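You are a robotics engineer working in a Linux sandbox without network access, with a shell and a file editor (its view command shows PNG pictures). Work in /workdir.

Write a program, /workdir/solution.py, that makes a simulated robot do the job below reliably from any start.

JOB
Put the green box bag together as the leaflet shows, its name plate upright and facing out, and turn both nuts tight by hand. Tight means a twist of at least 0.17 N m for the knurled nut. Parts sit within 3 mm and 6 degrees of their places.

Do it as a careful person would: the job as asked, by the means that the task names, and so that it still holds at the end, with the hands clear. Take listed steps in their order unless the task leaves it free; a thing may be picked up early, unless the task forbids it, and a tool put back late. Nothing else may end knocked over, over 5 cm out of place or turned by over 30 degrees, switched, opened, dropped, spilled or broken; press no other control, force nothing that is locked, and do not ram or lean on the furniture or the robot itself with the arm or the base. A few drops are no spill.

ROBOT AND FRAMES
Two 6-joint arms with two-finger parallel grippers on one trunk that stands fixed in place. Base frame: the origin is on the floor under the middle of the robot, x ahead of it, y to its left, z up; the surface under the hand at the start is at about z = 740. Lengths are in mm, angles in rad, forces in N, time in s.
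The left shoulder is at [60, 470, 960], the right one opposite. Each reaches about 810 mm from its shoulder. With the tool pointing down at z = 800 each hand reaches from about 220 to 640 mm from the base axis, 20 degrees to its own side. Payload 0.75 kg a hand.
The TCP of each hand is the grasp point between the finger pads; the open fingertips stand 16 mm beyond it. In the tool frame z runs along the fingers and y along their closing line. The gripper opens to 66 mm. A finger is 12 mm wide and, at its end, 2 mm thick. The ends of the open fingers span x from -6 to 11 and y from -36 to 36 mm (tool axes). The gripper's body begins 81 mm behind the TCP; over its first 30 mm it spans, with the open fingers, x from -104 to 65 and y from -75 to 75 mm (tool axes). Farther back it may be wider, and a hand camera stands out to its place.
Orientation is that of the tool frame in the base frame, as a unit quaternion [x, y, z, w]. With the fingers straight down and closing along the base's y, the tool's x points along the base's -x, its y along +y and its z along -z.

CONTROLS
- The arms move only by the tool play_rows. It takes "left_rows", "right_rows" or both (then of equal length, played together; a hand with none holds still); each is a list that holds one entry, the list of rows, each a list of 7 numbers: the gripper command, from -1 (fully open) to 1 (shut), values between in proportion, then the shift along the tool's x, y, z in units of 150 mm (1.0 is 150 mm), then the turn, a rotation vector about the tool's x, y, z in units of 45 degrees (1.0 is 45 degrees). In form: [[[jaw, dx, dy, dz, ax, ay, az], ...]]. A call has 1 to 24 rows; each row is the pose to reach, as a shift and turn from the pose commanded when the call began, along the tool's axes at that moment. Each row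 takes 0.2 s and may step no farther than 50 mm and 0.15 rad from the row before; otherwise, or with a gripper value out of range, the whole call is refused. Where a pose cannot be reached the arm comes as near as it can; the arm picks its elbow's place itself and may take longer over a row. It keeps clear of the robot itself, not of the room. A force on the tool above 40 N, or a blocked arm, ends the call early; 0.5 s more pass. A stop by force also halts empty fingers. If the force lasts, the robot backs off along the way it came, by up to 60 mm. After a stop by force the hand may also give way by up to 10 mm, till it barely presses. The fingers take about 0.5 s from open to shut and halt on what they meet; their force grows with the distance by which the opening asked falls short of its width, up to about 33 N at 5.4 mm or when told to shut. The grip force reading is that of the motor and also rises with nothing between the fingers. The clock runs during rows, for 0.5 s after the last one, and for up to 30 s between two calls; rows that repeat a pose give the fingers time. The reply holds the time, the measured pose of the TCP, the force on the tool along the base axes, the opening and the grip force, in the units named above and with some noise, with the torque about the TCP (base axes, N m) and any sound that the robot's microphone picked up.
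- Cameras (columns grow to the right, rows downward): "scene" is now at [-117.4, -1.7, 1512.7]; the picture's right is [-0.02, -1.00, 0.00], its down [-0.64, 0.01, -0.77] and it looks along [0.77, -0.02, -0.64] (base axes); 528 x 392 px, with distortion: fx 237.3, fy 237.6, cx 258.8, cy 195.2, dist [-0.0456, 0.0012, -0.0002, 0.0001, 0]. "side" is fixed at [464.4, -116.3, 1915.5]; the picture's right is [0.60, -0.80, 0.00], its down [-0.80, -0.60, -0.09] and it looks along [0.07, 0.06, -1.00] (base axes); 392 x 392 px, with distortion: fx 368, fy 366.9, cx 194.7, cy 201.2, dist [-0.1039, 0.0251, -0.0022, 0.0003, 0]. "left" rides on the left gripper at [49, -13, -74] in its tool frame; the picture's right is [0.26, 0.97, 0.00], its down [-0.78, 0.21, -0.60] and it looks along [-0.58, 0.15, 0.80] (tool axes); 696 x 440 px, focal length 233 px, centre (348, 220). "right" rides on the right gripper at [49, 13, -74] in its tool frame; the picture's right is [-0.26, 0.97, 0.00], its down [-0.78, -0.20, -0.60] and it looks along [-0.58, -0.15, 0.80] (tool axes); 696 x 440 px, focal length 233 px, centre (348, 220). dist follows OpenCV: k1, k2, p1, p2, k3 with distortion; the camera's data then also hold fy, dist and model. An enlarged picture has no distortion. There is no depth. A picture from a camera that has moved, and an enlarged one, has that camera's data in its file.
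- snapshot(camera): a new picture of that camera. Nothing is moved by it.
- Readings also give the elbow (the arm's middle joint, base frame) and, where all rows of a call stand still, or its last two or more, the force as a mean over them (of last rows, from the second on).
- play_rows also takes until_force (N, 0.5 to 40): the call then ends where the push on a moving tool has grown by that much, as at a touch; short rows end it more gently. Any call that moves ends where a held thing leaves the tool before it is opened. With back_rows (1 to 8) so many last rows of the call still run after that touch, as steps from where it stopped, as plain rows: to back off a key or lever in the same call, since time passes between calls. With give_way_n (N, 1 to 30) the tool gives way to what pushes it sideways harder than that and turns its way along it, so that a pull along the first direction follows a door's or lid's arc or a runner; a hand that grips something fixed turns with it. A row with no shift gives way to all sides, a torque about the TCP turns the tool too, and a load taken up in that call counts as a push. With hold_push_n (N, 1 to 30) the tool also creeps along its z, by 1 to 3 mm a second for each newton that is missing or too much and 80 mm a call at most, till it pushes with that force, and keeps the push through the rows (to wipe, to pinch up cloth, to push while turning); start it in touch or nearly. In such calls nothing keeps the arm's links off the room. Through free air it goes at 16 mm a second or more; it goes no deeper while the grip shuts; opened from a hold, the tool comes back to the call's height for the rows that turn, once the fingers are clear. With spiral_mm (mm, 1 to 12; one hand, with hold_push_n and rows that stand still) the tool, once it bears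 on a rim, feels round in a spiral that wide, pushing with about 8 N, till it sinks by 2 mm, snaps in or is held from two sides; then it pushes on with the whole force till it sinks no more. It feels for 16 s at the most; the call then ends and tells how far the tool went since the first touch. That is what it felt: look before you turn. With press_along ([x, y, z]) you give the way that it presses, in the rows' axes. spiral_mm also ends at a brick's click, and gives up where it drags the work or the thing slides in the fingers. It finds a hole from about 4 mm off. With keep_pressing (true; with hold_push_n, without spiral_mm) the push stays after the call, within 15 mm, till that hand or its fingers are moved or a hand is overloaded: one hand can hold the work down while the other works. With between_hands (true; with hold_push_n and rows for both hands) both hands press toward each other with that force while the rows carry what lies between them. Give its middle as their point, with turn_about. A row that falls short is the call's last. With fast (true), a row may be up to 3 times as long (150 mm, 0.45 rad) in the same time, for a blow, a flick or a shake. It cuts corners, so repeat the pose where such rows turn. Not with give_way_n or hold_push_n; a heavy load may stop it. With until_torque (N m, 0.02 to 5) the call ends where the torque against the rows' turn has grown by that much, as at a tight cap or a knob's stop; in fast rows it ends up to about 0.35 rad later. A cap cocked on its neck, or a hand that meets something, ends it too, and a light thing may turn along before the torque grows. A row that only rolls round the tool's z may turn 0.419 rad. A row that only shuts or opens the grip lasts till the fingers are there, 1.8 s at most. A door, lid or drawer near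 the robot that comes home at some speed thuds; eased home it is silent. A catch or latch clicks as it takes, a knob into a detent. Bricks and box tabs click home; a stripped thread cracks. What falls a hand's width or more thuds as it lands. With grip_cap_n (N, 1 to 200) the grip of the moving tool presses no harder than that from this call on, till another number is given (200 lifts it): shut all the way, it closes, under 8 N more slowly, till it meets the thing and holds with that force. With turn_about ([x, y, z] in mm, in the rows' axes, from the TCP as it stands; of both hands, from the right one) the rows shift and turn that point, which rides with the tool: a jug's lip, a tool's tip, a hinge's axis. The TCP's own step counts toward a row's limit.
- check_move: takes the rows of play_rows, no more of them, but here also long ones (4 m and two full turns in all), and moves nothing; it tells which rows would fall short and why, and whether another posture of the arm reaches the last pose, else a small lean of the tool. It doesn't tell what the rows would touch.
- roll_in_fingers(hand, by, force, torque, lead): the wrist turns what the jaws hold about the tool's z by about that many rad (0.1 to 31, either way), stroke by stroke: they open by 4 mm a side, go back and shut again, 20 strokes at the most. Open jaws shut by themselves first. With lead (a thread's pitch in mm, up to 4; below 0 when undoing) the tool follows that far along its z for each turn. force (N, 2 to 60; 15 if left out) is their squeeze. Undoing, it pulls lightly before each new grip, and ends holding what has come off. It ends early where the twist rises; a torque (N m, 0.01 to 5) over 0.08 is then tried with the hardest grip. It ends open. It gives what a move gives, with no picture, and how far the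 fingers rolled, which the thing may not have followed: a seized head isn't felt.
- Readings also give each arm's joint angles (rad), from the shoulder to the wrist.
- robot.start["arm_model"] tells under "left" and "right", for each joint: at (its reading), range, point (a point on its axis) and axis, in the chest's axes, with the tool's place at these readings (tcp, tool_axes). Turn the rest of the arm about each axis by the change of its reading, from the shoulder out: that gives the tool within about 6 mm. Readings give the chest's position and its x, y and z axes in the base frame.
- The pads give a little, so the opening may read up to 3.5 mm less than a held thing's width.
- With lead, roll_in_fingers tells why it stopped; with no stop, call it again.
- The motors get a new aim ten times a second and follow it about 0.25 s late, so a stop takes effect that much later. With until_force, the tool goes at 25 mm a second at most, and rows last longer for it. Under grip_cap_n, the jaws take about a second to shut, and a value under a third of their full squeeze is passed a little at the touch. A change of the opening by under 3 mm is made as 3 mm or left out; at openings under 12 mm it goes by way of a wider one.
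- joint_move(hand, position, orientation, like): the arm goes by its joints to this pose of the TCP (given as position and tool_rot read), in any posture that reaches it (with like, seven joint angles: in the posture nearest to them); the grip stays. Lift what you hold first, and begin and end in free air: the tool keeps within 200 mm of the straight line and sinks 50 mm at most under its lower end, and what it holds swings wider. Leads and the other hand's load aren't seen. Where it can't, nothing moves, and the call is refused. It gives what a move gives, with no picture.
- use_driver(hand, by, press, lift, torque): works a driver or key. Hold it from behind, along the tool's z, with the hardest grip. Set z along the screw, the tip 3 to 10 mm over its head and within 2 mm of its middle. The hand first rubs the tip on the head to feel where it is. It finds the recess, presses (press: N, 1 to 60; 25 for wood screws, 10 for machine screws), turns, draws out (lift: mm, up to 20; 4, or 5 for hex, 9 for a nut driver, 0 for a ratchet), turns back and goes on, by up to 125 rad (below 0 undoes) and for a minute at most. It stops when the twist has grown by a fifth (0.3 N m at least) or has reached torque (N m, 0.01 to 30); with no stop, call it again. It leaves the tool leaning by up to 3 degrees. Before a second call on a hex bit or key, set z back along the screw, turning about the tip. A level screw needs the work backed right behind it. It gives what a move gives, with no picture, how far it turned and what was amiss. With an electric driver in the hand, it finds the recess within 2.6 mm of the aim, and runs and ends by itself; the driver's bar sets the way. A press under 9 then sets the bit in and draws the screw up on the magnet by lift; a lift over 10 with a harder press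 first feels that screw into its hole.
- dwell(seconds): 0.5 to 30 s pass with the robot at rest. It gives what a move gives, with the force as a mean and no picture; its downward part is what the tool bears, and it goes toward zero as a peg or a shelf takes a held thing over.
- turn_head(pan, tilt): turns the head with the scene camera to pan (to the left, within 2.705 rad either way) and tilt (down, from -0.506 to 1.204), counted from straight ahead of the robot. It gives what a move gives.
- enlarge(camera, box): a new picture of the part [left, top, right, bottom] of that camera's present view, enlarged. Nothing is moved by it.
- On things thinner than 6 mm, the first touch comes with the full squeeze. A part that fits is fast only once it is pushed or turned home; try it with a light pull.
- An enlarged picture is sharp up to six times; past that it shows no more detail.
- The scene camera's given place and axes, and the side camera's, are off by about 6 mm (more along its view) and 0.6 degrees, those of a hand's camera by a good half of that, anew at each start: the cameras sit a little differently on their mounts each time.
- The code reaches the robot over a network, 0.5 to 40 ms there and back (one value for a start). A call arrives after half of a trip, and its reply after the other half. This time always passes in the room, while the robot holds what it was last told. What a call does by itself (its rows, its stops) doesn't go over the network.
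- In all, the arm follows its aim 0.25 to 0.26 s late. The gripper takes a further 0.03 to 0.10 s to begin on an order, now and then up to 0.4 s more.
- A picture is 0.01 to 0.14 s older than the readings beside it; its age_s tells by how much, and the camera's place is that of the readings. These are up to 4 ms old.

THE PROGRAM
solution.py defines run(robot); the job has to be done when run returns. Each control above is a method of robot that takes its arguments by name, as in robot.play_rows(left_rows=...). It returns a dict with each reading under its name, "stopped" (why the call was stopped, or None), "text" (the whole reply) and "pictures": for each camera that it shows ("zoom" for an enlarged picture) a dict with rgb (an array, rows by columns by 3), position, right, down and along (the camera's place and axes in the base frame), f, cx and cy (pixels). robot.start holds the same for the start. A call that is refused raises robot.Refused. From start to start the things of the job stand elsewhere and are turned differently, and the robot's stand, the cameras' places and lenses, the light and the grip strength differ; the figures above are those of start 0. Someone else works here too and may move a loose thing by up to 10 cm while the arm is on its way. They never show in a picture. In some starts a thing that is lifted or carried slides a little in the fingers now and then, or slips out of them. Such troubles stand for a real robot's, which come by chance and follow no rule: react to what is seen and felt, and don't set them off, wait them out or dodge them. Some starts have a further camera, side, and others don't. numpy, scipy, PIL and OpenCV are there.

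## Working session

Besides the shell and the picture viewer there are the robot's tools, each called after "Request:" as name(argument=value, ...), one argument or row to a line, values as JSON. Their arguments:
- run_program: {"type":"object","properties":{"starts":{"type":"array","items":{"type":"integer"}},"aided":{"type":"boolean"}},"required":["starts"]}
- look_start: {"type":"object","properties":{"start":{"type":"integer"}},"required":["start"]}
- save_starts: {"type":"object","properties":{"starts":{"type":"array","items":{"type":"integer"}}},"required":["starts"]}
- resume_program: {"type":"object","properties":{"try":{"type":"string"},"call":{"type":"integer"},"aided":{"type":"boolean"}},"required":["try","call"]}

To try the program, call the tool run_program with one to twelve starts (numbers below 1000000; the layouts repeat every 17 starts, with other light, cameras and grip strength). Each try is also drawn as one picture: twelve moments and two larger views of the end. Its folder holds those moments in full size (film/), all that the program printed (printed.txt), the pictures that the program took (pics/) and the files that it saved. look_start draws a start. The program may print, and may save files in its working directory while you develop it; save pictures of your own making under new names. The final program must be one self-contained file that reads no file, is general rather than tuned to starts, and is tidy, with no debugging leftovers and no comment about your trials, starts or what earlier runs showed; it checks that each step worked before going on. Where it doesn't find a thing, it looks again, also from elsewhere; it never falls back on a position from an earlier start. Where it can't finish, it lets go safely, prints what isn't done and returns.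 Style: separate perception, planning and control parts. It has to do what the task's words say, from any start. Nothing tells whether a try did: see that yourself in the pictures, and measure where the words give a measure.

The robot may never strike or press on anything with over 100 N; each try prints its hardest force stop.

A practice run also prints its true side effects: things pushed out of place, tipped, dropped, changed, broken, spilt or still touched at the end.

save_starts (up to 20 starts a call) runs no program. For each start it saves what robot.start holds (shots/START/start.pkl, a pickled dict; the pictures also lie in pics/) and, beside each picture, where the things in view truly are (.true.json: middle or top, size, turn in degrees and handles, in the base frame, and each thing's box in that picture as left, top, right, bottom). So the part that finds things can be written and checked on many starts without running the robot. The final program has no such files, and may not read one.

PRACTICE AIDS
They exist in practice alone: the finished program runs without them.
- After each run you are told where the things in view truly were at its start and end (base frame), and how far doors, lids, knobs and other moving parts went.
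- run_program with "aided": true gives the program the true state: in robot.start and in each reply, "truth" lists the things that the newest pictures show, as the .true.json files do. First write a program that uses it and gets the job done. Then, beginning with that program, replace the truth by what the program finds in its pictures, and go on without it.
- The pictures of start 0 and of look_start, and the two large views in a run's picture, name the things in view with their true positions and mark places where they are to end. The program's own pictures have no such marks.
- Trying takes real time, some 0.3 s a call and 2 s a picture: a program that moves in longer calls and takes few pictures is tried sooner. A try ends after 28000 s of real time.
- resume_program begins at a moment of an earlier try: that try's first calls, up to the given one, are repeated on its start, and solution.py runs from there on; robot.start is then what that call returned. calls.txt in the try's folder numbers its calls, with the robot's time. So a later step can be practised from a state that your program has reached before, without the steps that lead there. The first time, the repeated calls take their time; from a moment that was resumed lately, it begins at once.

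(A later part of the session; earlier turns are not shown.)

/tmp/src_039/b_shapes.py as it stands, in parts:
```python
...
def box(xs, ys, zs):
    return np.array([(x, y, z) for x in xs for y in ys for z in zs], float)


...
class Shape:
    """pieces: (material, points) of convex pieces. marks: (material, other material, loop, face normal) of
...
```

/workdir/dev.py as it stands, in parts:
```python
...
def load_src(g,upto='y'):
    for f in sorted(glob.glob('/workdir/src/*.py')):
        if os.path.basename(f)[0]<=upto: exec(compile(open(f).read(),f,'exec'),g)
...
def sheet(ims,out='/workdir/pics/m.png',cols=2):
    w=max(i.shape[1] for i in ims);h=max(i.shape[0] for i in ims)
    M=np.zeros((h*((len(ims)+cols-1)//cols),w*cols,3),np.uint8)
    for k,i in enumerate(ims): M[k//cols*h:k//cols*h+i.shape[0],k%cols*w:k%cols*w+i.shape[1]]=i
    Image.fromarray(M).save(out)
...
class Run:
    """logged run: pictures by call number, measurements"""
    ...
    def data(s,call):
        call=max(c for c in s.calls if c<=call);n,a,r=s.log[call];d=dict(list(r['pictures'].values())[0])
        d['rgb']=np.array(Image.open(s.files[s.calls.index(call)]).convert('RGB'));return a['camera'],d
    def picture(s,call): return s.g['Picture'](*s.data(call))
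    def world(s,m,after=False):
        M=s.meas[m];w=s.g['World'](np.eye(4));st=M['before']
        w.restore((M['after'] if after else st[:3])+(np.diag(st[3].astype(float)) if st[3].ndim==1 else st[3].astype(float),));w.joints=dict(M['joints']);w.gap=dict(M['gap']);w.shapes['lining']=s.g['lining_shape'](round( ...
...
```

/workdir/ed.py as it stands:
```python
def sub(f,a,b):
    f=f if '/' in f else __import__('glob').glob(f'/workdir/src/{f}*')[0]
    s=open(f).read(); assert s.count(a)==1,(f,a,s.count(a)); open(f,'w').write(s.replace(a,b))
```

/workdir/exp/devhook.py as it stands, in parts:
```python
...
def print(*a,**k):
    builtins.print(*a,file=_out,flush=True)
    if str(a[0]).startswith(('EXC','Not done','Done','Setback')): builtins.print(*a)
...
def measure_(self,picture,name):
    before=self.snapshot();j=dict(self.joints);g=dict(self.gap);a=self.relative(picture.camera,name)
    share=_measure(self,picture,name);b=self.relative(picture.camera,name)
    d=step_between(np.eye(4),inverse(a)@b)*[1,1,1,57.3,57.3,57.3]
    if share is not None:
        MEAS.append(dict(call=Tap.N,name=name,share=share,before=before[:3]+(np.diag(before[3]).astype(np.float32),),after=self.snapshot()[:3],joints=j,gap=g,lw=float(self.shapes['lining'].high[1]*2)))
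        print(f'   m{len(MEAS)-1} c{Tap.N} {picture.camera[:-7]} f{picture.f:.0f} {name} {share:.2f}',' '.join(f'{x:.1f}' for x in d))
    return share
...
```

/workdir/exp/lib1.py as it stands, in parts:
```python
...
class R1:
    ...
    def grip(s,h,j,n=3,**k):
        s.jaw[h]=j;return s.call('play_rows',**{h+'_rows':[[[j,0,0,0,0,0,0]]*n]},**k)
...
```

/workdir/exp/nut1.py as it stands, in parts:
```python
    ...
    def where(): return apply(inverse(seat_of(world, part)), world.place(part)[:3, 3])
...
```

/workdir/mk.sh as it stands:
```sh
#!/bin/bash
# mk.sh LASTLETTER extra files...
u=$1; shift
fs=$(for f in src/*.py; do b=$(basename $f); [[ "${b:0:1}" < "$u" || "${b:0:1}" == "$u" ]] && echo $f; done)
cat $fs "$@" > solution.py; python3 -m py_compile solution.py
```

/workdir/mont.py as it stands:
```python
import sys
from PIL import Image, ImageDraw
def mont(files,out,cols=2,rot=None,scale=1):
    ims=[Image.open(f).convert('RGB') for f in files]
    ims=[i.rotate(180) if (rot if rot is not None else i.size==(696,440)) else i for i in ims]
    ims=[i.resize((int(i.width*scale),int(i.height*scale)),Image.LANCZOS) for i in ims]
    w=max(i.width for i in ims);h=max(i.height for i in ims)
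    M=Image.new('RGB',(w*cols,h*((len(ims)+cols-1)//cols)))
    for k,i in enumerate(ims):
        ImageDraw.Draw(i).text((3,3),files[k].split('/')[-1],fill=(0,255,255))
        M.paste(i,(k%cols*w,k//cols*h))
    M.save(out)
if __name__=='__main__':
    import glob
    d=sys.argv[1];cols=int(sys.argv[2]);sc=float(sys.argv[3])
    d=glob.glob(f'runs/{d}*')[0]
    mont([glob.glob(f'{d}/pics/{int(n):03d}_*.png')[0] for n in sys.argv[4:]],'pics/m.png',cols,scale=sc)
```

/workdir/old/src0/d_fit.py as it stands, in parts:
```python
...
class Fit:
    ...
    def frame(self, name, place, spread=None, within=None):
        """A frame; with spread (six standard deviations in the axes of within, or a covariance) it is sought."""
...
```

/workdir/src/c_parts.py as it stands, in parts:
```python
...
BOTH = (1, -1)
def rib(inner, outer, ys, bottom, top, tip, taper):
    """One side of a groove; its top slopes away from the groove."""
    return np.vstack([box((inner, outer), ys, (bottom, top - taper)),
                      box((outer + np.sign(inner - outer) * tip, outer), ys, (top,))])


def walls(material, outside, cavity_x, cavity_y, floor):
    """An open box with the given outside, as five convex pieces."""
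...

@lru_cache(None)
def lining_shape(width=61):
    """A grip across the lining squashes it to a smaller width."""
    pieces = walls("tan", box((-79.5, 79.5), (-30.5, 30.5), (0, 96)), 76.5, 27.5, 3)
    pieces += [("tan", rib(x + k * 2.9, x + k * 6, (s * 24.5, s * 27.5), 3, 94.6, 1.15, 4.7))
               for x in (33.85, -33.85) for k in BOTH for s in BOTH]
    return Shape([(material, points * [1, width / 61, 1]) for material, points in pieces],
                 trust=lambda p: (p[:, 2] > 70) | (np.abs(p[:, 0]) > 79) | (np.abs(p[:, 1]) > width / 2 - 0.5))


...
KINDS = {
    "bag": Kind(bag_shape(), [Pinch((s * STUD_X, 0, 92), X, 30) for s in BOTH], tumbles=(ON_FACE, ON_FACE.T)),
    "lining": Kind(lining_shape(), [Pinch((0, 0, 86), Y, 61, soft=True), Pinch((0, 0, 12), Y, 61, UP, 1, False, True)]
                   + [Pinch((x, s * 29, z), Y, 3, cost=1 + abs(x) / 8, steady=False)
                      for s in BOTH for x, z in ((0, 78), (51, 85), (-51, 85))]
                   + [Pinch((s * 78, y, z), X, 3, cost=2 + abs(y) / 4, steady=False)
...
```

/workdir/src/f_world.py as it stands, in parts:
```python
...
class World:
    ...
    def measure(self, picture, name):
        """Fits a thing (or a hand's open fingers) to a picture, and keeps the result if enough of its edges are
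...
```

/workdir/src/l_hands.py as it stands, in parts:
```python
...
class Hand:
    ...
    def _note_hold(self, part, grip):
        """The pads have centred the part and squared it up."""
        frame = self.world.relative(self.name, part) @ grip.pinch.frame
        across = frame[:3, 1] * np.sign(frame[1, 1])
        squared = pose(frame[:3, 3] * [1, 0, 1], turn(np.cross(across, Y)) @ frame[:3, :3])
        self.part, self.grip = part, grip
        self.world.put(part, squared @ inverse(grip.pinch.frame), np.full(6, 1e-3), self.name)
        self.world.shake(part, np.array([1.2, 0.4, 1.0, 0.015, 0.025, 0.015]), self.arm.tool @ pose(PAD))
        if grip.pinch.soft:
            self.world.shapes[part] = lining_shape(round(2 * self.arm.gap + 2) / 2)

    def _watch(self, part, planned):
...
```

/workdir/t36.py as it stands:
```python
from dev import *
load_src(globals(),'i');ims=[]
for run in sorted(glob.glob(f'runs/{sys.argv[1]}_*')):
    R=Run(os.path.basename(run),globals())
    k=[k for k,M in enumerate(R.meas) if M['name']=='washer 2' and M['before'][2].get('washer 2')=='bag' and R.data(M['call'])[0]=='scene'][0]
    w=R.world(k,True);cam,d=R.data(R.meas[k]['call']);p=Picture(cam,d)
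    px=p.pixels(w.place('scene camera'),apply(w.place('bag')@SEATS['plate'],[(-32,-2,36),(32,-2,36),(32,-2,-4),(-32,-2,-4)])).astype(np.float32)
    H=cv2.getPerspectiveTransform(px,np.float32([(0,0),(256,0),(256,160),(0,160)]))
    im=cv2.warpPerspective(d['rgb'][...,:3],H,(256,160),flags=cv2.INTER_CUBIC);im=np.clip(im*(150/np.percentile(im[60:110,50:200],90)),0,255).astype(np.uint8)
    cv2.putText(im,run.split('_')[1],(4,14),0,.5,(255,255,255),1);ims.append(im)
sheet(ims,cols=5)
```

```bash
cd /workdir && sed -n 46,50p dev.py; cat > e9.py <<'EOF'
from ed import sub
sub('c','''@lru_cache(None)
def lining_shape(width=61):
    """A grip across the lining squashes it to a smaller width."""
    pieces = walls("tan", box((-79.5, 79.5), (-30.5, 30.5), (0, 96)), 76.5, 27.5, 3)
    pieces += [("tan", rib(x + k * 2.9, x + k * 6, (s * 24.5, s * 27.5), 3, 94.6, 1.15, 4.7))
               for x in (33.85, -33.85) for k in BOTH for s in BOTH]
    return Shape([(material, points * [1, width / 61, 1]) for material, points in pieces],
                 trust=lambda p: (p[:, 2] > 70) | (np.abs(p[:, 0]) > 79) | (np.abs(p[:, 1]) > width / 2 - 0.5))
''','''def lining_shape(scale=1.0, about=0.0):
    pieces = walls("tan", box((-79.5, 79.5), (-30.5, 30.5), (0, 96)), 76.5, 27.5, 3)
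    pieces += [("tan", rib(x + k * 2.9, x + k * 6, (s * 24.5, s * 27.5), 3, 94.6, 1.15, 4.7))
               for x in (33.85, -33.85) for k in BOTH for s in BOTH]
    return Shape([(material, about + (points - about) * scale) for material, points in pieces],
                 trust=lambda p: (np.abs(about + (p - about) / scale) > (79, 30, 70)).any(1))


def squashed_lining(pinch, gap):
    """A grip squashes the lining along the fingers' closing line, even a grip on one of its walls."""
    left = (gap + 1) / pinch.width if pinch.soft else 0.83
    return lining_shape(1 - (1 - left) * np.abs(pinch.frame[:3, 1]), pinch.frame[:3, 3])
''')
sub('l','''        if grip.pinch.soft:
            self.world.shapes[part] = lining_shape(round(2 * self.arm.gap + 2) / 2)
''','''        if part == "lining":
            self.world.shapes[part] = squashed_lining(grip.pinch, self.arm.gap)
''')
sub('/workdir/exp/devhook.py',"lw=float(self.shapes['lining'].high[1]*2)","lw=(self.shapes['lining'].low,self.shapes['lining'].high)")
EOF
python3 e9.py; grep -n "lru_cache" src/*.py; sed -n 128,145p src/c_parts.py
```

```text
    def world(s,m,after=False):
        M=s.meas[m];w=s.g['World'](np.eye(4));st=M['before']
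        w.restore((M['after'] if after else st[:3])+(np.diag(st[3].astype(float)) if st[3].ndim==1 else st[3].astype(float),));w.joints=dict(M['joints']);w.gap=dict(M['gap']);w.shapes['lining']=s.g['lining_shape'](round(M.get('lw',61),1));return w
    def show(s,m,scale=1.0,after=True,names=None):
        M=s.meas[m];return overlay(s.world(m,after),s.picture(M['call']),names or [M['name']],scale,text=f"m{m} c{M['call']} {M['name']} {M['share']}"[:34])
src/a_geometry.py:12:from functools import lru_cache
src/g_search.py:177:@lru_cache(None)
src/j_plans.py:54:@lru_cache(None)
def rest_shape():
    return Shape([("tan", box((s * 74, s * 86), (-50, 50), (0, 14))) for s in BOTH]
                 + [("tan", box((-74, 74), (-6, 6), (0, 4)))])


class Pinch:
    """Two opposite faces to hold a part by. point lies between the pads, which close along across and come in
    along inward; steady: good enough to fit the part with; soft: the faces give under a squeeze."""

    def __init__(self, point, across, width, inward=(0, 0, -1), cost=0.0, steady=True, soft=False):
        y, z = np.asarray(across, float), np.asarray(inward, float)
        self.frame = pose(point, np.c_[np.cross(y, z), y, z])
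        self.width, self.cost, self.steady, self.soft = width, cost, steady, soft


class Kind:
    """A kind of part. alike: the poses in which it looks and fits the same. tumbles: the other ways it may lie.
    A flat part has the same outline however it is flipped."""
```

```bash
cd /workdir && cat > e10.py <<'EOF'
from ed import sub
sub('/workdir/dev.py',"w.shapes['lining']=s.g['lining_shape'](round(M.get('lw',61),1));return w","w.shapes['lining']=s.lining(M.get('lw',61));return w\n    def lining(s,lw):\n        if not isinstance(lw,tuple): return s.g['lining_shape'](np.array([1,lw/61,1]))\n        lo,hi=lw;k=(hi-lo)/[159,61,96];return s.g['lining_shape'](k,np.where(k<.999,(lo-k*[-79.5,-30.5,0])/(1-k+1e-9),0))")
sub('/workdir/t36.py',"    k=[k for k,M in enumerate(R.meas) if M['name']=='washer 2' and M['before'][2].get('washer 2')=='bag' and R.data(M['call'])[0]=='scene'][0]\n","    k=[k for k,M in enumerate(R.meas) if M['name']=='washer 2' and M['before'][2].get('washer 2')=='bag' and R.data(M['call'])[0]=='scene']\n    if not k: continue\n    k=k[0]\n")
EOF
python3 e10.py; cat > t50.py <<'EOF'
from dev import *
import time
load_src(globals(),'i')
for k in (0,1,2,8,11):
    p=KINDS['lining'].pinches[k];t=time.time();S=squashed_lining(p,49.8 if p.soft else 1.5);print(p.frame[:3,3],S.low.round(1),S.high.round(1),S.trusted.mean().round(2),round(time.time()-t,2))
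print(KINDS['lining'].shape.trusted.mean())
R=Run('057_start508',globals())
for c,m in ((77,83),(79,94)):
    w=R.world(m);w.shapes['lining']=squashed_lining(KINDS['lining'].pinches[8],1.5);print(w.measure(R.picture(c),'lining'))
EOF
python3 t50.py; python3 t36.py 056; cp pics/m.png pics/plates056.png; python3 mont.py 056_start501 2 0.9 973 997 2>&1 | tail -1
```

```text
[ 0.  0. 86.] [-79.5 -25.4   0. ] [79.5 25.4 96. ] 0.66 0.01
[ 0.  0. 12.] [-79.5 -25.4   0. ] [79.5 25.4 96. ] 0.66 0.01
[ 0. 29. 78.] [-79.5 -20.4   0. ] [79.5 30.2 96. ] 0.66 0.01
[78.  0. 78.] [-52.7 -30.5   0. ] [79.2 30.5 96. ] 0.65 0.01
[-78.   0.  78.] [-79.2 -30.5   0. ] [52.7 30.5 96. ] 0.65 0.01
0.6699029126213593
0.39766702014846234
0.26715945089757126
```

View /workdir/pics/plates056.png

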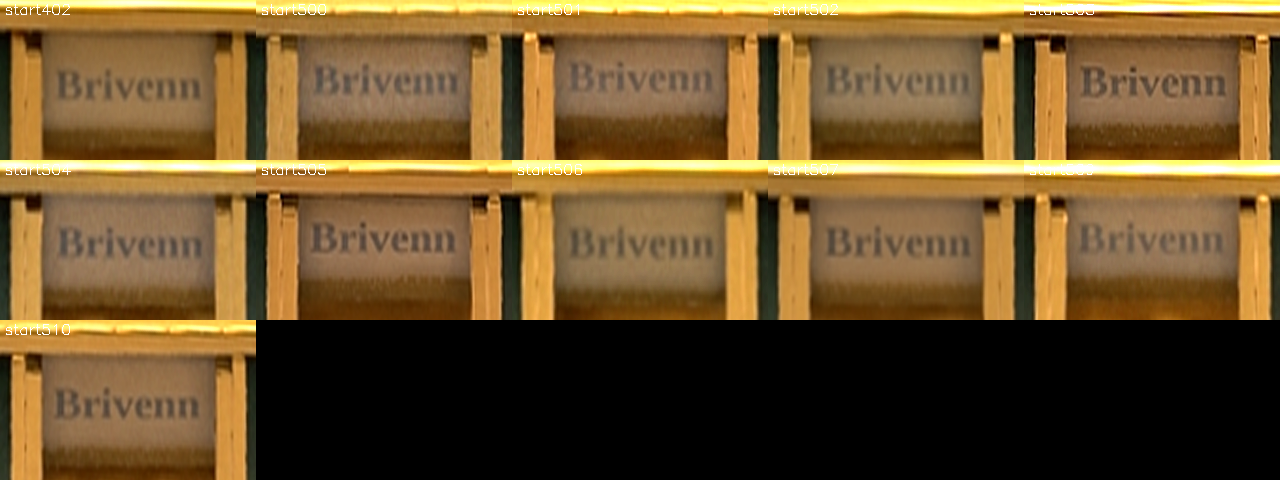

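View /workdir/pics/m.png

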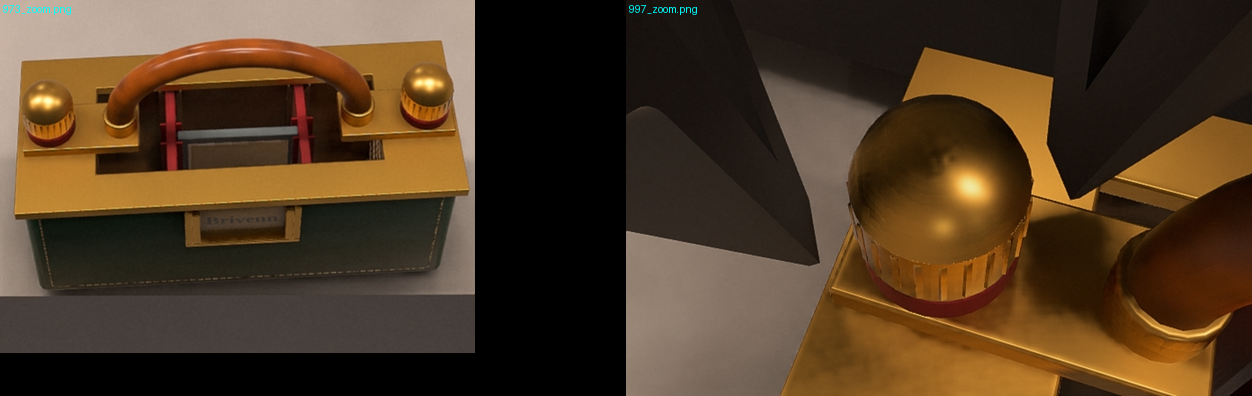

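```bash
cd /workdir && sed -i 's/pinches\[8\],1.5/pinches[11],1.5/' t50.py && python3 t50.py | tail -2; sed -i 's/    left = (gap + 1)/    share = (gap + 1)/; s/1 - (1 - left) \* np.abs/1 - (1 - share) * np.abs/' src/c_parts.py; sed -n 44,58p src/c_parts.py; ./mk.sh m exp/devhook.py && echo built
```

```text
0.7544351073762838
0.5009861932938856


def lining_shape(scale=1.0, about=0.0):
    pieces = walls("tan", box((-79.5, 79.5), (-30.5, 30.5), (0, 96)), 76.5, 27.5, 3)
    pieces += [("tan", rib(x + k * 2.9, x + k * 6, (s * 24.5, s * 27.5), 3, 94.6, 1.15, 4.7))
               for x in (33.85, -33.85) for k in BOTH for s in BOTH]
    return Shape([(material, about + (points - about) * scale) for material, points in pieces],
                 trust=lambda p: (np.abs(about + (p - about) / scale) > (79, 30, 70)).any(1))


def squashed_lining(pinch, gap):
    """A grip squashes the lining along the fingers' closing line, even a grip on one of its walls."""
    share = (gap + 1) / pinch.width if pinch.soft else 0.83
    return lining_shape(1 - (1 - share) * np.abs(pinch.frame[:3, 1]), pinch.frame[:3, 3])

built
```

Request:
run_program(
  starts=[527,512,516,518,521,525,511,513,514,515,517,519],
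)

```text
start 527: the program ran to its end; ended at 1880 s after 1054 calls; force stops 0; side effects: none; picture: runs/058_start527/film.png
truly, at the start (base frame, mm): bag lining middle [601.0, 64.0, 788.0], turned 71.0 degrees; divider middle [478.0, 378.0, 791.0], turned -86.0 degrees; divider middle [483.0, 311.0, 791.0], turned -86.0 degrees; mirror panel middle [489.0, 239.0, 790.0], turned -86.0 degrees; name plate middle [494.0, 171.0, 762.0], turned -86.0 degrees; bag rim middle [503.0, -300.0, 757.0], turned -75.0 degrees; bag handle middle [678.0, -349.0, 776.0], turned 79.0 degrees; leather washer middle [387.0, -253.0, 744.0], turned 99.0 degrees; knurled nut middle [414.0, 168.0, 751.0], turned 87.0 degrees; knurled nut middle [387.0, 238.0, 751.0], turned 168.0 degrees; box bag middle [466.0, -50.0, 807.0], turned -90.0 degrees; rim rest middle [503.0, -300.0, 747.0], turned -75.0 degrees; panel holder middle [486.0, 277.0, 752.0], turned -86.0 degrees
truly, at the end (base frame, mm): bag lining middle [265.0, 17.0, 796.0], turned -92.0 degrees; divider middle [267.0, 52.0, 798.0], turned -2.0 degrees; divider middle [264.0, -16.0, 798.0], turned -2.0 degrees; mirror panel middle [266.0, 18.0, 797.0], turned -92.0 degrees; name plate middle [227.0, 18.0, 825.0], turned -92.0 degrees; bag rim middle [266.0, 18.0, 847.0], turned 88.0 degrees; bag handle middle [265.0, 17.0, 886.0], turned -92.0 degrees; leather washer middle [262.0, -77.0, 860.0], turned -83.0 degrees; knurled nut middle [262.0, -77.0, 876.0], turned 59.0 degrees; knurled nut middle [269.0, 113.0, 875.0], turned 161.0 degrees
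Done: the bag is put together, and both nuts are tight

start 512: the program ran to its end; ended at 1643 s after 953 calls; force stops 0; side effects: none; picture: runs/058_start512/film.png
truly, at the start (base frame, mm): bag lining middle [588.0, 159.0, 788.0], turned 85.0 degrees; divider middle [457.0, 359.0, 791.0], turned -93.0 degrees; divider middle [454.0, 291.0, 791.0], turned -93.0 degrees; mirror panel middle [451.0, 219.0, 790.0], turned -93.0 degrees; name plate middle [448.0, 151.0, 762.0], turned -93.0 degrees; bag rim middle [414.0, -318.0, 757.0], turned -67.0 degrees; bag handle middle [654.0, -138.0, 776.0], turned 94.0 degrees; leather washer middle [533.0, -350.0, 744.0], turned -54.0 degrees; leather washer middle [620.0, -328.0, 744.0], turned 160.0 degrees; knurled nut middle [383.0, -4.0, 751.0], turned -18.0 degrees; knurled nut middle [343.0, 98.0, 751.0], turned -4.0 degrees; box bag middle [466.0, -50.0, 807.0], turned -90.0 degrees; panel holder middle [453.0, 257.0, 752.0], turned -93.0 degrees; rim rest middle [414.0, -318.0, 747.0], turned -67.0 degrees
truly, at the end (base frame, mm): bag lining middle [266.0, 2.0, 796.0], turned 88.0 degrees; divider middle [268.0, 36.0, 798.0], turned -2.0 degrees; divider middle [265.0, -32.0, 798.0], turned -2.0 degrees; mirror panel middle [266.0, 2.0, 797.0], turned -92.0 degrees; name plate middle [228.0, 4.0, 825.0], turned -92.0 degrees; bag rim middle [267.0, 3.0, 847.0], turned -93.0 degrees; bag handle middle [266.0, 3.0, 886.0], turned 87.0 degrees; leather washer middle [262.0, -92.0, 860.0], turned 126.0 degrees; leather washer middle [271.0, 98.0, 860.0], turned 163.0 degrees; knurled nut middle [270.0, 98.0, 875.0], turned -26.0 degrees; knurled nut middle [262.0, -92.0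, 876.0], turned 49.0 degrees
Setback: the right arm was stopped: stopped in row 11 (right hand): the held thing left the tool; the commanded pose is now the measured one
Done: the bag is put together, and both nuts are tight

start 516: the program ran to its end; ended at 1651 s after 950 calls; force stops 0; side effects: none; picture: runs/058_start516/film.png
truly, at the start (base frame, mm): bag lining middle [600.0, 43.0, 788.0], turned -101.0 degrees; divider middle [550.0, 381.0, 791.0], turned -101.0 degrees; divider middle [537.0, 314.0, 791.0], turned -101.0 degrees; mirror panel middle [524.0, 243.0, 790.0], turned -101.0 degrees; name plate middle [512.0, 176.0, 762.0], turned -101.0 degrees; bag rim middle [526.0, -354.0, 757.0], turned -86.0 degrees; bag handle middle [286.0, -89.0, 776.0], turned -87.0 degrees; leather washer middle [642.0, -166.0, 744.0], turned 48.0 degrees; leather washer middle [379.0, -247.0, 744.0], turned 67.0 degrees; knurled nut middle [380.0, -74.0, 751.0], turned 72.0 degrees; knurled nut middle [365.0, 197.0, 751.0], turned -173.0 degrees; box bag middle [466.0, -50.0, 807.0], turned -90.0 degrees; rim rest middle [526.0, -354.0, 747.0], turned -86.0 degrees; panel holder middle [531.0, 281.0, 752.0], turned -101.0 degrees
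truly, at the end (base frame, mm): bag lining middle [253.0, 2.0, 797.0], turned -92.0 degrees; divider middle [255.0, 36.0, 798.0], turned -2.0 degrees; divider middle [252.0, -32.0, 798.0], turned -2.0 degrees; mirror panel middle [253.0, 1.0, 797.0], turned -92.0 degrees; name plate middle [216.0, 3.0, 825.0], turned -92.0 degrees; bag rim middle [254.0, 3.0, 847.0], turned 88.0 degrees; bag handle middle [253.0, 3.0, 886.0], turned -93.0 degrees; leather washer middle [258.0, 98.0, 860.0], turned 79.0 degrees; leather washer middle [249.0, -92.0, 860.0], turned -115.0 degrees; knurled nut middle [249.0, -93.0, 876.0], turned 75.0 degrees; knurled nut middle [258.0, 97.0, 876.0], turned 179.0 degrees
Done: the bag is put together, and both nuts are tight

start 518: the program ran to its end; ended at 1581 s after 922 calls; force stops 0; side effects: none; picture: runs/058_start518/film.png
truly, at the start (base frame, mm): bag lining middle [666.0, 189.0, 788.0], turned 89.0 degrees; divider middle [475.0, 242.0, 791.0], turned -90.0 degrees; divider middle [475.0, 174.0, 791.0], turned -90.0 degrees; mirror panel middle [475.0, 102.0, 790.0], turned -90.0 degrees; name plate middle [475.0, 34.0, 762.0], turned -90.0 degrees; bag rim middle [468.0, -419.0, 757.0], turned -64.0 degrees; bag handle middle [610.0, -421.0, 776.0], turned 89.0 degrees; leather washer middle [379.0, -188.0, 744.0], turned -98.0 degrees; leather washer middle [231.0, -283.0, 744.0], turned -81.0 degrees; knurled nut middle [421.0, 9.0, 751.0], turned 5.0 degrees; knurled nut middle [353.0, 19.0, 751.0], turned -105.0 degrees; box bag middle [466.0, -150.0, 807.0], turned -90.0 degrees; peg board middle [450.0, 935.0, 747.0], turned -90.0 degrees
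truly, at the end (base frame, mm): bag lining middle [261.0, 7.0, 797.0], turned 87.0 degrees; divider middle [262.0, 41.0, 798.0], turned -3.0 degrees; divider middle [259.0, -27.0, 798.0], turned -3.0 degrees; mirror panel middle [261.0, 7.0, 797.0], turned -93.0 degrees; name plate middle [224.0, 9.0, 826.0], turned -93.0 degrees; bag rim middle [261.0, 8.0, 847.0], turned -93.0 degrees; bag handle middle [262.0, 7.0, 886.0], turned 87.0 degrees; leather washer middle [266.0, 102.0, 860.0], turned -161.0 degrees; leather washer middle [256.0, -88.0, 860.0], turned -174.0 degrees; knurled nut middle [266.0, 102.0, 876.0], turned 66.0 degrees; knurled nut middle [257.0, -87.0, 876.0], turned 48.0 degrees
Setback: the left hand doesn't see the washer 1
Done: the bag is put together, and both nuts are tight

start 521: the program ran to its end; ended at 1837 s after 1049 calls; force stops 0; side effects: none; picture: runs/058_start521/film.png
truly, at the start (base frame, mm): bag lining middle [684.0, 226.0, 788.0], turned -148.0 degrees; divider middle [513.0, 377.0, 791.0], turned -82.0 degrees; divider middle [522.0, 309.0, 791.0], turned -82.0 degrees; mirror panel middle [531.0, 238.0, 790.0], turned -82.0 degrees; name plate middle [540.0, 170.0, 762.0], turned -82.0 degrees; bag rim middle [540.0, -338.0, 757.0], turned -96.0 degrees; bag handle middle [710.0, -345.0, 776.0], turned -108.0 degrees; leather washer middle [655.0, -116.0, 744.0], turned 101.0 degrees; leather washer middle [288.0, -291.0, 744.0], turned -151.0 degrees; knurled nut middle [332.0, 84.0, 751.0], turned 61.0 degrees; knurled nut middle [324.0, 281.0, 751.0], turned 122.0 degrees; box bag middle [516.0, -50.0, 807.0], turned -90.0 degrees; rim rest middle [540.0, -338.0, 747.0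], turned -96.0 degrees; panel holder middle [527.0, 276.0, 752.0], turned -82.0 degrees
truly, at the end (base frame, mm): bag lining middle [255.0, 3.0, 796.0], turned 87.0 degrees; divider middle [256.0, 37.0, 798.0], turned -3.0 degrees; divider middle [254.0, -31.0, 798.0], turned -3.0 degrees; mirror panel middle [255.0, 4.0, 797.0], turned -92.0 degrees; name plate middle [217.0, 5.0, 825.0], turned -93.0 degrees; bag rim middle [254.0, 3.0, 847.0], turned 87.0 degrees; bag handle middle [255.0, 3.0, 886.0], turned 87.0 degrees; leather washer middle [259.0, 97.0, 860.0], turned 90.0 degrees; leather washer middle [250.0, -92.0, 860.0], turned 19.0 degrees; knurled nut middle [250.0, -92.0, 876.0], turned -9.0 degrees; knurled nut middle [260.0, 98.0, 875.0], turned 96.0 degrees
Setback: the plate isn't held the way that was planned
Done: the bag is put together, and both nuts are tight

start 525: the program ran to its end; ended at 1693 s after 958 calls; force stops 0; side effects: none; picture: runs/058_start525/film.png
truly, at the start (base frame, mm): bag lining middle [662.0, 196.0, 788.0], turned -114.0 degrees; divider middle [522.0, 273.0, 791.0], turned -89.0 degrees; divider middle [523.0, 205.0, 791.0], turned -89.0 degrees; mirror panel middle [524.0, 133.0, 790.0], turned -89.0 degrees; name plate middle [525.0, 65.0, 762.0], turned -89.0 degrees; bag rim middle [527.0, -430.0, 757.0], turned -101.0 degrees; bag handle middle [719.0, -292.0, 776.0], turned 95.0 degrees; leather washer middle [415.0, -333.0, 744.0], turned 83.0 degrees; leather washer middle [622.0, -272.0, 744.0], turned 6.0 degrees; knurled nut middle [384.0, 9.0, 751.0], turned -146.0 degrees; knurled nut middle [447.0, 30.0, 751.0], turned 64.0 degrees; box bag middle [516.0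, -150.0, 807.0], turned -90.0 degrees; peg board middle [500.0, 935.0, 747.0], turned -90.0 degrees
truly, at the end (base frame, mm): bag lining middle [263.0, 7.0, 796.0], turned 88.0 degrees; divider middle [264.0, 40.0, 798.0], turned -2.0 degrees; divider middle [262.0, -28.0, 798.0], turned -2.0 degrees; mirror panel middle [263.0, 6.0, 797.0], turned -92.0 degrees; name plate middle [225.0, 8.0, 825.0], turned -92.0 degrees; bag rim middle [264.0, 8.0, 847.0], turned -92.0 degrees; bag handle middle [262.0, 7.0, 886.0], turned -92.0 degrees; leather washer middle [260.0, -87.0, 860.0], turned -99.0 degrees; leather washer middle [266.0, 103.0, 860.0], turned 17.0 degrees; knurled nut middle [266.0, 102.0, 875.0], turned -170.0 degrees; knurled nut middle [260.0, -88.0, 876.0], turned -116.0 degrees
Setback: the left hand doesn't see the nut 1
Done: the bag is put together, and both nuts are tight

start 511: the program ran to its end; ended at 1664 s after 976 calls; force stops 0; side effects: none; picture: runs/058_start511/film.png
truly, at the start (base frame, mm): bag lining middle [583.0, 114.0, 788.0], turned -83.0 degrees; divider middle [475.0, 372.0, 791.0], turned -100.0 degrees; divider middle [462.0, 305.0, 791.0], turned -100.0 degrees; mirror panel middle [449.0, 234.0, 790.0], turned -100.0 degrees; name plate middle [437.0, 167.0, 762.0], turned -100.0 degrees; bag rim middle [448.0, -338.0, 757.0], turned -90.0 degrees; bag handle middle [596.0, -385.0, 776.0], turned -54.0 degrees; leather washer middle [280.0, -220.0, 744.0], turned -94.0 degrees; leather washer middle [655.0, -176.0, 744.0], turned -83.0 degrees; knurled nut middle [329.0, 106.0, 751.0], turned -43.0 degrees; knurled nut middle [254.0, 134.0, 751.0], turned 4.0 degrees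; box bag middle [466.0, -50.0, 807.0], turned -90.0 degrees; panel holder middle [456.0, 272.0, 752.0], turned -100.0 degrees; rim rest middle [448.0, -338.0, 747.0], turned -90.0 degrees
truly, at the end (base frame, mm): bag lining middle [264.0, 6.0, 797.0], turned -91.0 degrees; divider middle [264.0, 40.0, 798.0], turned -2.0 degrees; divider middle [263.0, -28.0, 798.0], turned -1.0 degrees; mirror panel middle [263.0, 6.0, 797.0], turned -91.0 degrees; name plate middle [226.0, 7.0, 826.0], turned -91.0 degrees; bag rim middle [265.0, 7.0, 847.0], turned 88.0 degrees; bag handle middle [264.0, 6.0, 886.0], turned -91.0 degrees; leather washer middle [261.0, -88.0, 860.0], turned 4.0 degrees; leather washer middle [267.0, 101.0, 860.0], turned -85.0 degrees; knurled nut middle [262.0, -88.0, 876.0], turned 58.0 degrees; knurled nut middle [267.0, 102.0, 876.0], turned -3.0 degrees
Done: the bag is put together, and both nuts are tight

start 513: the program ran to its end; ended at 1634 s after 912 calls; force stops 0; side effects: none; picture: runs/058_start513/film.png
truly, at the start (base frame, mm): bag lining middle [599.0, 172.0, 788.0], turned 144.0 degrees; divider middle [392.0, 278.0, 791.0], turned -83.0 degrees; divider middle [401.0, 211.0, 791.0], turned -83.0 degrees; mirror panel middle [410.0, 140.0, 790.0], turned -83.0 degrees; name plate middle [419.0, 72.0, 762.0], turned -83.0 degrees; bag rim middle [416.0, -352.0, 757.0], turned -104.0 degrees; bag handle middle [563.0, -286.0, 776.0], turned -86.0 degrees; leather washer middle [622.0, -232.0, 744.0], turned 41.0 degrees; leather washer middle [319.0, -195.0, 744.0], turned 73.0 degrees; knurled nut middle [263.0, -13.0, 751.0], turned 49.0 degrees; knurled nut middle [317.0, 200.0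, 751.0], turned 123.0 degrees; box bag middle [466.0, -100.0, 807.0], turned -90.0 degrees; rim rest middle [416.0, -352.0, 747.0], turned -104.0 degrees; panel holder middle [406.0, 177.0, 752.0], turned -83.0 degrees
truly, at the end (base frame, mm): bag lining middle [256.0, 0.0, 797.0], turned 88.0 degrees; divider middle [257.0, 34.0, 798.0], turned -2.0 degrees; divider middle [255.0, -35.0, 798.0], turned -2.0 degrees; mirror panel middle [256.0, -1.0, 797.0], turned -92.0 degrees; name plate middle [218.0, 1.0, 825.0], turned -92.0 degrees; bag rim middle [256.0, 1.0, 847.0], turned 88.0 degrees; bag handle middle [255.0, 0.0, 887.0], turned -92.0 degrees; leather washer middle [251.0, -95.0, 860.0], turned 131.0 degrees; leather washer middle [259.0, 95.0, 860.0], turned -23.0 degrees; knurled nut middle [259.0, 95.0, 876.0], turned 90.0 degrees; knurled nut middle [252.0, -95.0, 876.0], turned 42.0 degrees
Done: the bag is put together, and both nuts are tight

start 514: the program ran to its end; ended at 1774 s after 1017 calls; force stops 0; side effects: none; picture: runs/058_start514/film.png
truly, at the start (base frame, mm): bag lining middle [594.0, 210.0, 788.0], turned 16.0 degrees; divider middle [466.0, 395.0, 791.0], turned -98.0 degrees; divider middle [457.0, 327.0, 791.0], turned -98.0 degrees; mirror panel middle [447.0, 256.0, 790.0], turned -98.0 degrees; name plate middle [437.0, 189.0, 762.0], turned -98.0 degrees; bag rim middle [566.0, -291.0, 757.0], turned -75.0 degrees; bag handle middle [701.0, -203.0, 776.0], turned 84.0 degrees; leather washer middle [565.0, 55.0, 744.0], turned -76.0 degrees; leather washer middle [548.0, -98.0, 744.0], turned 128.0 degrees; knurled nut middle [261.0, 43.0, 751.0], turned 165.0 degrees;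 knurled nut middle [263.0, 230.0, 751.0], turned 172.0 degrees; box bag middle [466.0, 0.0, 807.0], turned -90.0 degrees; panel holder middle [452.0, 294.0, 752.0], turned -98.0 degrees; rim rest middle [566.0, -291.0, 747.0], turned -75.0 degrees
truly, at the end (base frame, mm): bag lining middle [260.0, 14.0, 796.0], turned -93.0 degrees; divider middle [262.0, 48.0, 798.0], turned -3.0 degrees; divider middle [258.0, -20.0, 798.0], turned -3.0 degrees; mirror panel middle [260.0, 15.0, 797.0], turned -93.0 degrees; name plate middle [222.0, 17.0, 825.0], turned -93.0 degrees; bag rim middle [261.0, 15.0, 847.0], turned -93.0 degrees; bag handle middle [260.0, 14.0, 886.0], turned -93.0 degrees; leather washer middle [265.0, 109.0, 860.0], turned -138.0 degrees; leather washer middle [254.0, -80.0, 860.0], turned -109.0 degrees; knurled nut middle [266.0, 110.0, 875.0], turned 169.0 degrees; knurled nut middle [255.0, -80.0, 876.0], turned 103.0 degrees
Setback: the right arm was stopped: stopped in row 8 (right hand): the held thing left the tool; the commanded pose is now the measured one
Done: the bag is put together, and both nuts are tight

start 515: the program ran to its end; ended at 1563 s after 911 calls; force stops 0; side effects: none; picture: runs/058_start515/film.png
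truly, at the start (base frame, mm): bag lining middle [608.0, 251.0, 788.0], turned 93.0 degrees; divider middle [469.0, 488.0, 791.0], turned -82.0 degrees; divider middle [478.0, 421.0, 791.0], turned -82.0 degrees; mirror panel middle [488.0, 350.0, 790.0], turned -82.0 degrees; name plate middle [497.0, 282.0, 762.0], turned -82.0 degrees; bag rim middle [485.0, -254.0, 757.0], turned -107.0 degrees; bag handle middle [618.0, -158.0, 776.0], turned -79.0 degrees; leather washer middle [685.0, -225.0, 744.0], turned -77.0 degrees; leather washer middle [557.0, -4.0, 744.0], turned -163.0 degrees; knurled nut middle [481.0, 215.0, 751.0], turned 162.0 degrees; knurled nut middle [328.0, 242.0, 751.0], turned -159.0 degrees; box bag middle [466.0, 50.0, 807.0], turned -90.0 degrees; panel holder middle [483.0, 387.0, 752.0], turned -82.0 degrees; rim rest middle [485.0, -254.0, 747.0], turned -107.0 degrees
truly, at the end (base frame, mm): bag lining middle [260.0, 8.0, 797.0], turned -92.0 degrees; divider middle [261.0, 42.0, 798.0], turned -2.0 degrees; divider middle [258.0, -26.0, 798.0], turned -2.0 degrees; mirror panel middle [259.0, 8.0, 797.0], turned -92.0 degrees; name plate middle [222.0, 9.0, 826.0], turned -92.0 degrees; bag rim middle [260.0, 9.0, 847.0], turned 88.0 degrees; bag handle middle [259.0, 8.0, 886.0], turned 88.0 degrees; leather washer middle [257.0, -87.0, 860.0], turned 43.0 degrees; leather washer middle [263.0, 103.0, 860.0], turned 135.0 degrees; knurled nut middle [256.0, -87.0, 876.0], turned -26.0 degrees; knurled nut middle [263.0, 103.0, 876.0], turned 7.0 degrees
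Done: the bag is put together, and both nuts are tight

start 517: the program ran to its end; ended at 1558 s after 875 calls; force stops 0; side effects: none; picture: runs/058_start517/film.png
truly, at the start (base frame, mm): bag lining middle [291.0, 301.0, 788.0], turned 169.0 degrees; divider middle [571.0, 272.0, 791.0], turned -99.0 degrees; divider middle [560.0, 205.0, 791.0], turned -99.0 degrees; mirror panel middle [549.0, 134.0, 790.0], turned -99.0 degrees; name plate middle [539.0, 67.0, 762.0], turned -99.0 degrees; bag rim middle [373.0, -364.0, 757.0], turned -88.0 degrees; bag handle middle [684.0, -414.0, 776.0], turned 132.0 degrees; leather washer middle [646.0, -161.0, 744.0], turned 144.0 degrees; knurled nut middle [331.0, -49.0, 751.0], turned 102.0 degrees; knurled nut middle [445.0, 186.0, 751.0], turned 162.0 degrees; box bag middle [466.0, -100.0, 807.0], turned -90.0 degrees; rim rest middle [373.0, -364.0, 747.0], turned -88.0 degrees; panel holder middle [555.0, 171.0, 752.0], turned -99.0 degrees
truly, at the end (base frame, mm): bag lining middle [265.0, 7.0, 796.0], turned 86.0 degrees; divider middle [267.0, 42.0, 798.0], turned -4.0 degrees; divider middle [264.0, -26.0, 798.0], turned -4.0 degrees; mirror panel middle [265.0, 8.0, 797.0], turned 87.0 degrees; name plate middle [227.0, 9.0, 825.0], turned -94.0 degrees; bag rim middle [265.0, 7.0, 847.0], turned -94.0 degrees; bag handle middle [265.0, 6.0, 886.0], turned -94.0 degrees; leather washer middle [271.0, 102.0, 860.0], turned 110.0 degrees; leather washer middle [259.0, -88.0, 860.0], turned -44.0 degrees; knurled nut middle [271.0, 102.0, 875.0], turned 109.0 degrees; knurled nut middle [259.0, -88.0, 876.0], turned 139.0 degrees; rim rest middle [373.0, -364.0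, 747.0], turned -88.0 degrees
Done: the bag is put together, and both nuts are tight

start 519: the program ran to its end; ended at 1803 s after 1018 calls; force stops 0; side effects: none; picture: runs/058_start519/film.png
truly, at the start (base frame, mm): bag lining middle [583.0, 89.0, 788.0], turned 88.0 degrees; divider middle [485.0, 336.0, 791.0], turned -86.0 degrees; divider middle [490.0, 268.0, 791.0], turned -86.0 degrees; mirror panel middle [495.0, 196.0, 790.0], turned -86.0 degrees; name plate middle [500.0, 128.0, 762.0], turned -86.0 degrees; bag rim middle [410.0, -346.0, 757.0], turned -98.0 degrees; bag handle middle [644.0, -423.0, 776.0], turned -163.0 degrees; leather washer middle [633.0, -89.0, 744.0], turned -86.0 degrees; leather washer middle [390.0, -173.0, 744.0], turned 104.0 degrees; knurled nut middle [333.0, 175.0, 751.0], turned 145.0 degrees; knurled nut middle [419.0, 167.0, 751.0], turned 116.0 degrees; box bag middle [466.0, -100.0, 807.0], turned -90.0 degrees; panel holder middle [492.0, 234.0, 752.0], turned -86.0 degrees; rim rest middle [410.0, -346.0, 747.0], turned -98.0 degrees
truly, at the end (base frame, mm): bag lining middle [254.0, 12.0, 796.0], turned 88.0 degrees; divider middle [255.0, 46.0, 798.0], turned -2.0 degrees; divider middle [253.0, -22.0, 798.0], turned -2.0 degrees; mirror panel middle [254.0, 13.0, 797.0], turned -92.0 degrees; name plate middle [217.0, 15.0, 825.0], turned -92.0 degrees; bag rim middle [255.0, 13.0, 847.0], turned -93.0 degrees; bag handle middle [255.0, 12.0, 886.0], turned -93.0 degrees; leather washer middle [258.0, 107.0, 860.0], turned -86.0 degrees; leather washer middle [250.0, -82.0, 860.0], turned 158.0 degrees; knurled nut middle [259.0, 108.0, 875.0], turned 126.0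 degrees; knurled nut middle [250.0, -82.0, 876.0], turned 49.0 degrees
Setback: the left arm was stopped: stopped in row 13 (left hand): the held thing left the tool; the commanded pose is now the measured one
Setback: the left arm was stopped: stopped in row 7 (left hand): the held thing left the tool; the commanded pose is now the measured one
Done: the bag is put together, and both nuts are tight
```

```bash
cd /workdir; grep -n "def mirror_shape" -A8 src/c_parts.py; for d in runs/058_*; do grep -B3 " take .*lining.* gap 1\." $d/log.txt | grep "^   m" | tail -1 | sed "s|^|${d:5} |"; done; python3 t36.py 058; cp pics/m.png pics/plates058.png; ls pics | grep -i leaf
```

```text
68:def mirror_shape():
69-    glass = np.array([(x * GLASS[0], -2.45, 44 + z * GLASS[1]) for x, z in ((-1, -1), (1, -1), (1, 1), (-1, 1))])
70-    return Shape([("steel", box((-30.9, 30.9), (-2.45, 2.45), (0, 88)))],
71-                 [("glass", "steel", mirrored(glass, s, s), (0, -s, 0)) for s in BOTH])
72-
73-
74-# The name on the plate's front, in cells 0.5 mm wide and 1 mm high.
75-LETTERING = np.array([[" .+#".index(cell) for cell in row] for row in (
76-    "                                                                            ",
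058_start516    m89 c108 left f333 lining 0.91 -0.1 -0.5 0.1 0.1 -0.2 0.2
058_start518    m94 c103 left f353 lining 0.93 -0.2 0.2 -0.8 0.2 -0.1 0.2
058_start525    m85 c79 left f371 lining 0.87 -0.1 0.4 1.6 -0.5 -0.1 -0.4
058_start527    m83 c78 left f349 lining 0.73 1.2 -2.1 -1.0 -0.6 -0.7 0.5
```

View /workdir/pics/plates058.png

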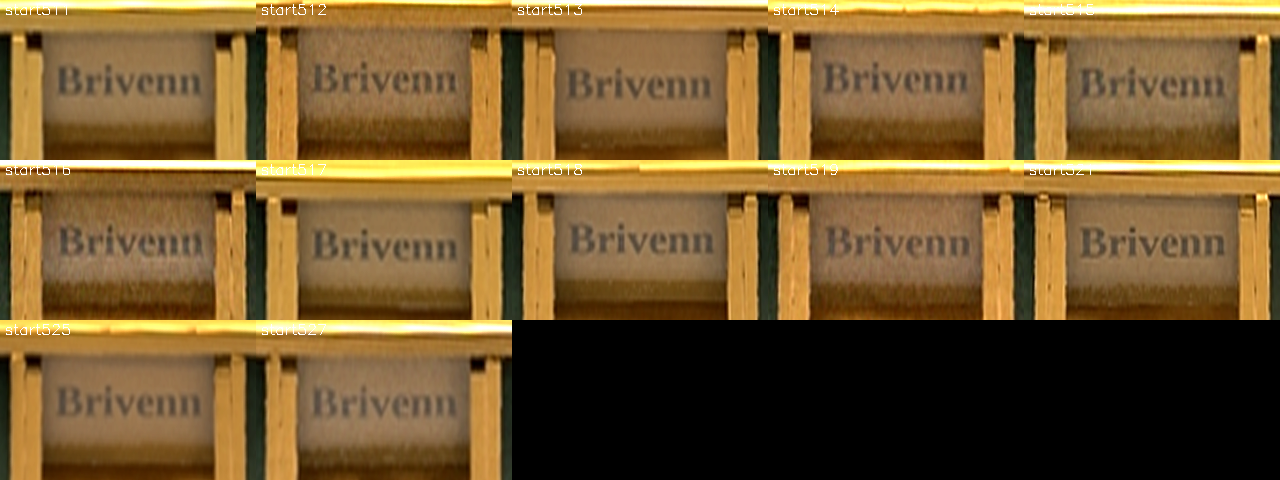

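```bash
cd /workdir && cat > t51.py <<'EOF'
from dev import *
load_src(globals(),'i');ims=[]
for run in ('058_start517','058_start515','058_start527'):
    R=Run(run,globals())
    k=[k for k,M in enumerate(R.meas) if M['name']=='bag' and M['before'][2].get('nut 2')=='bag' and R.data(M['call'])[0]=='scene' and R.data(M['call'])[1]['f']>900][-1]
    im=R.data(R.meas[k]['call'])[1]['rgb'][...,:3].copy();cv2.putText(im,run,(4,14),0,.5,(255,255,0),1);ims.append(im)
sheet(ims,cols=3)
EOF
python3 t51.py
```

```text
(no output)
```

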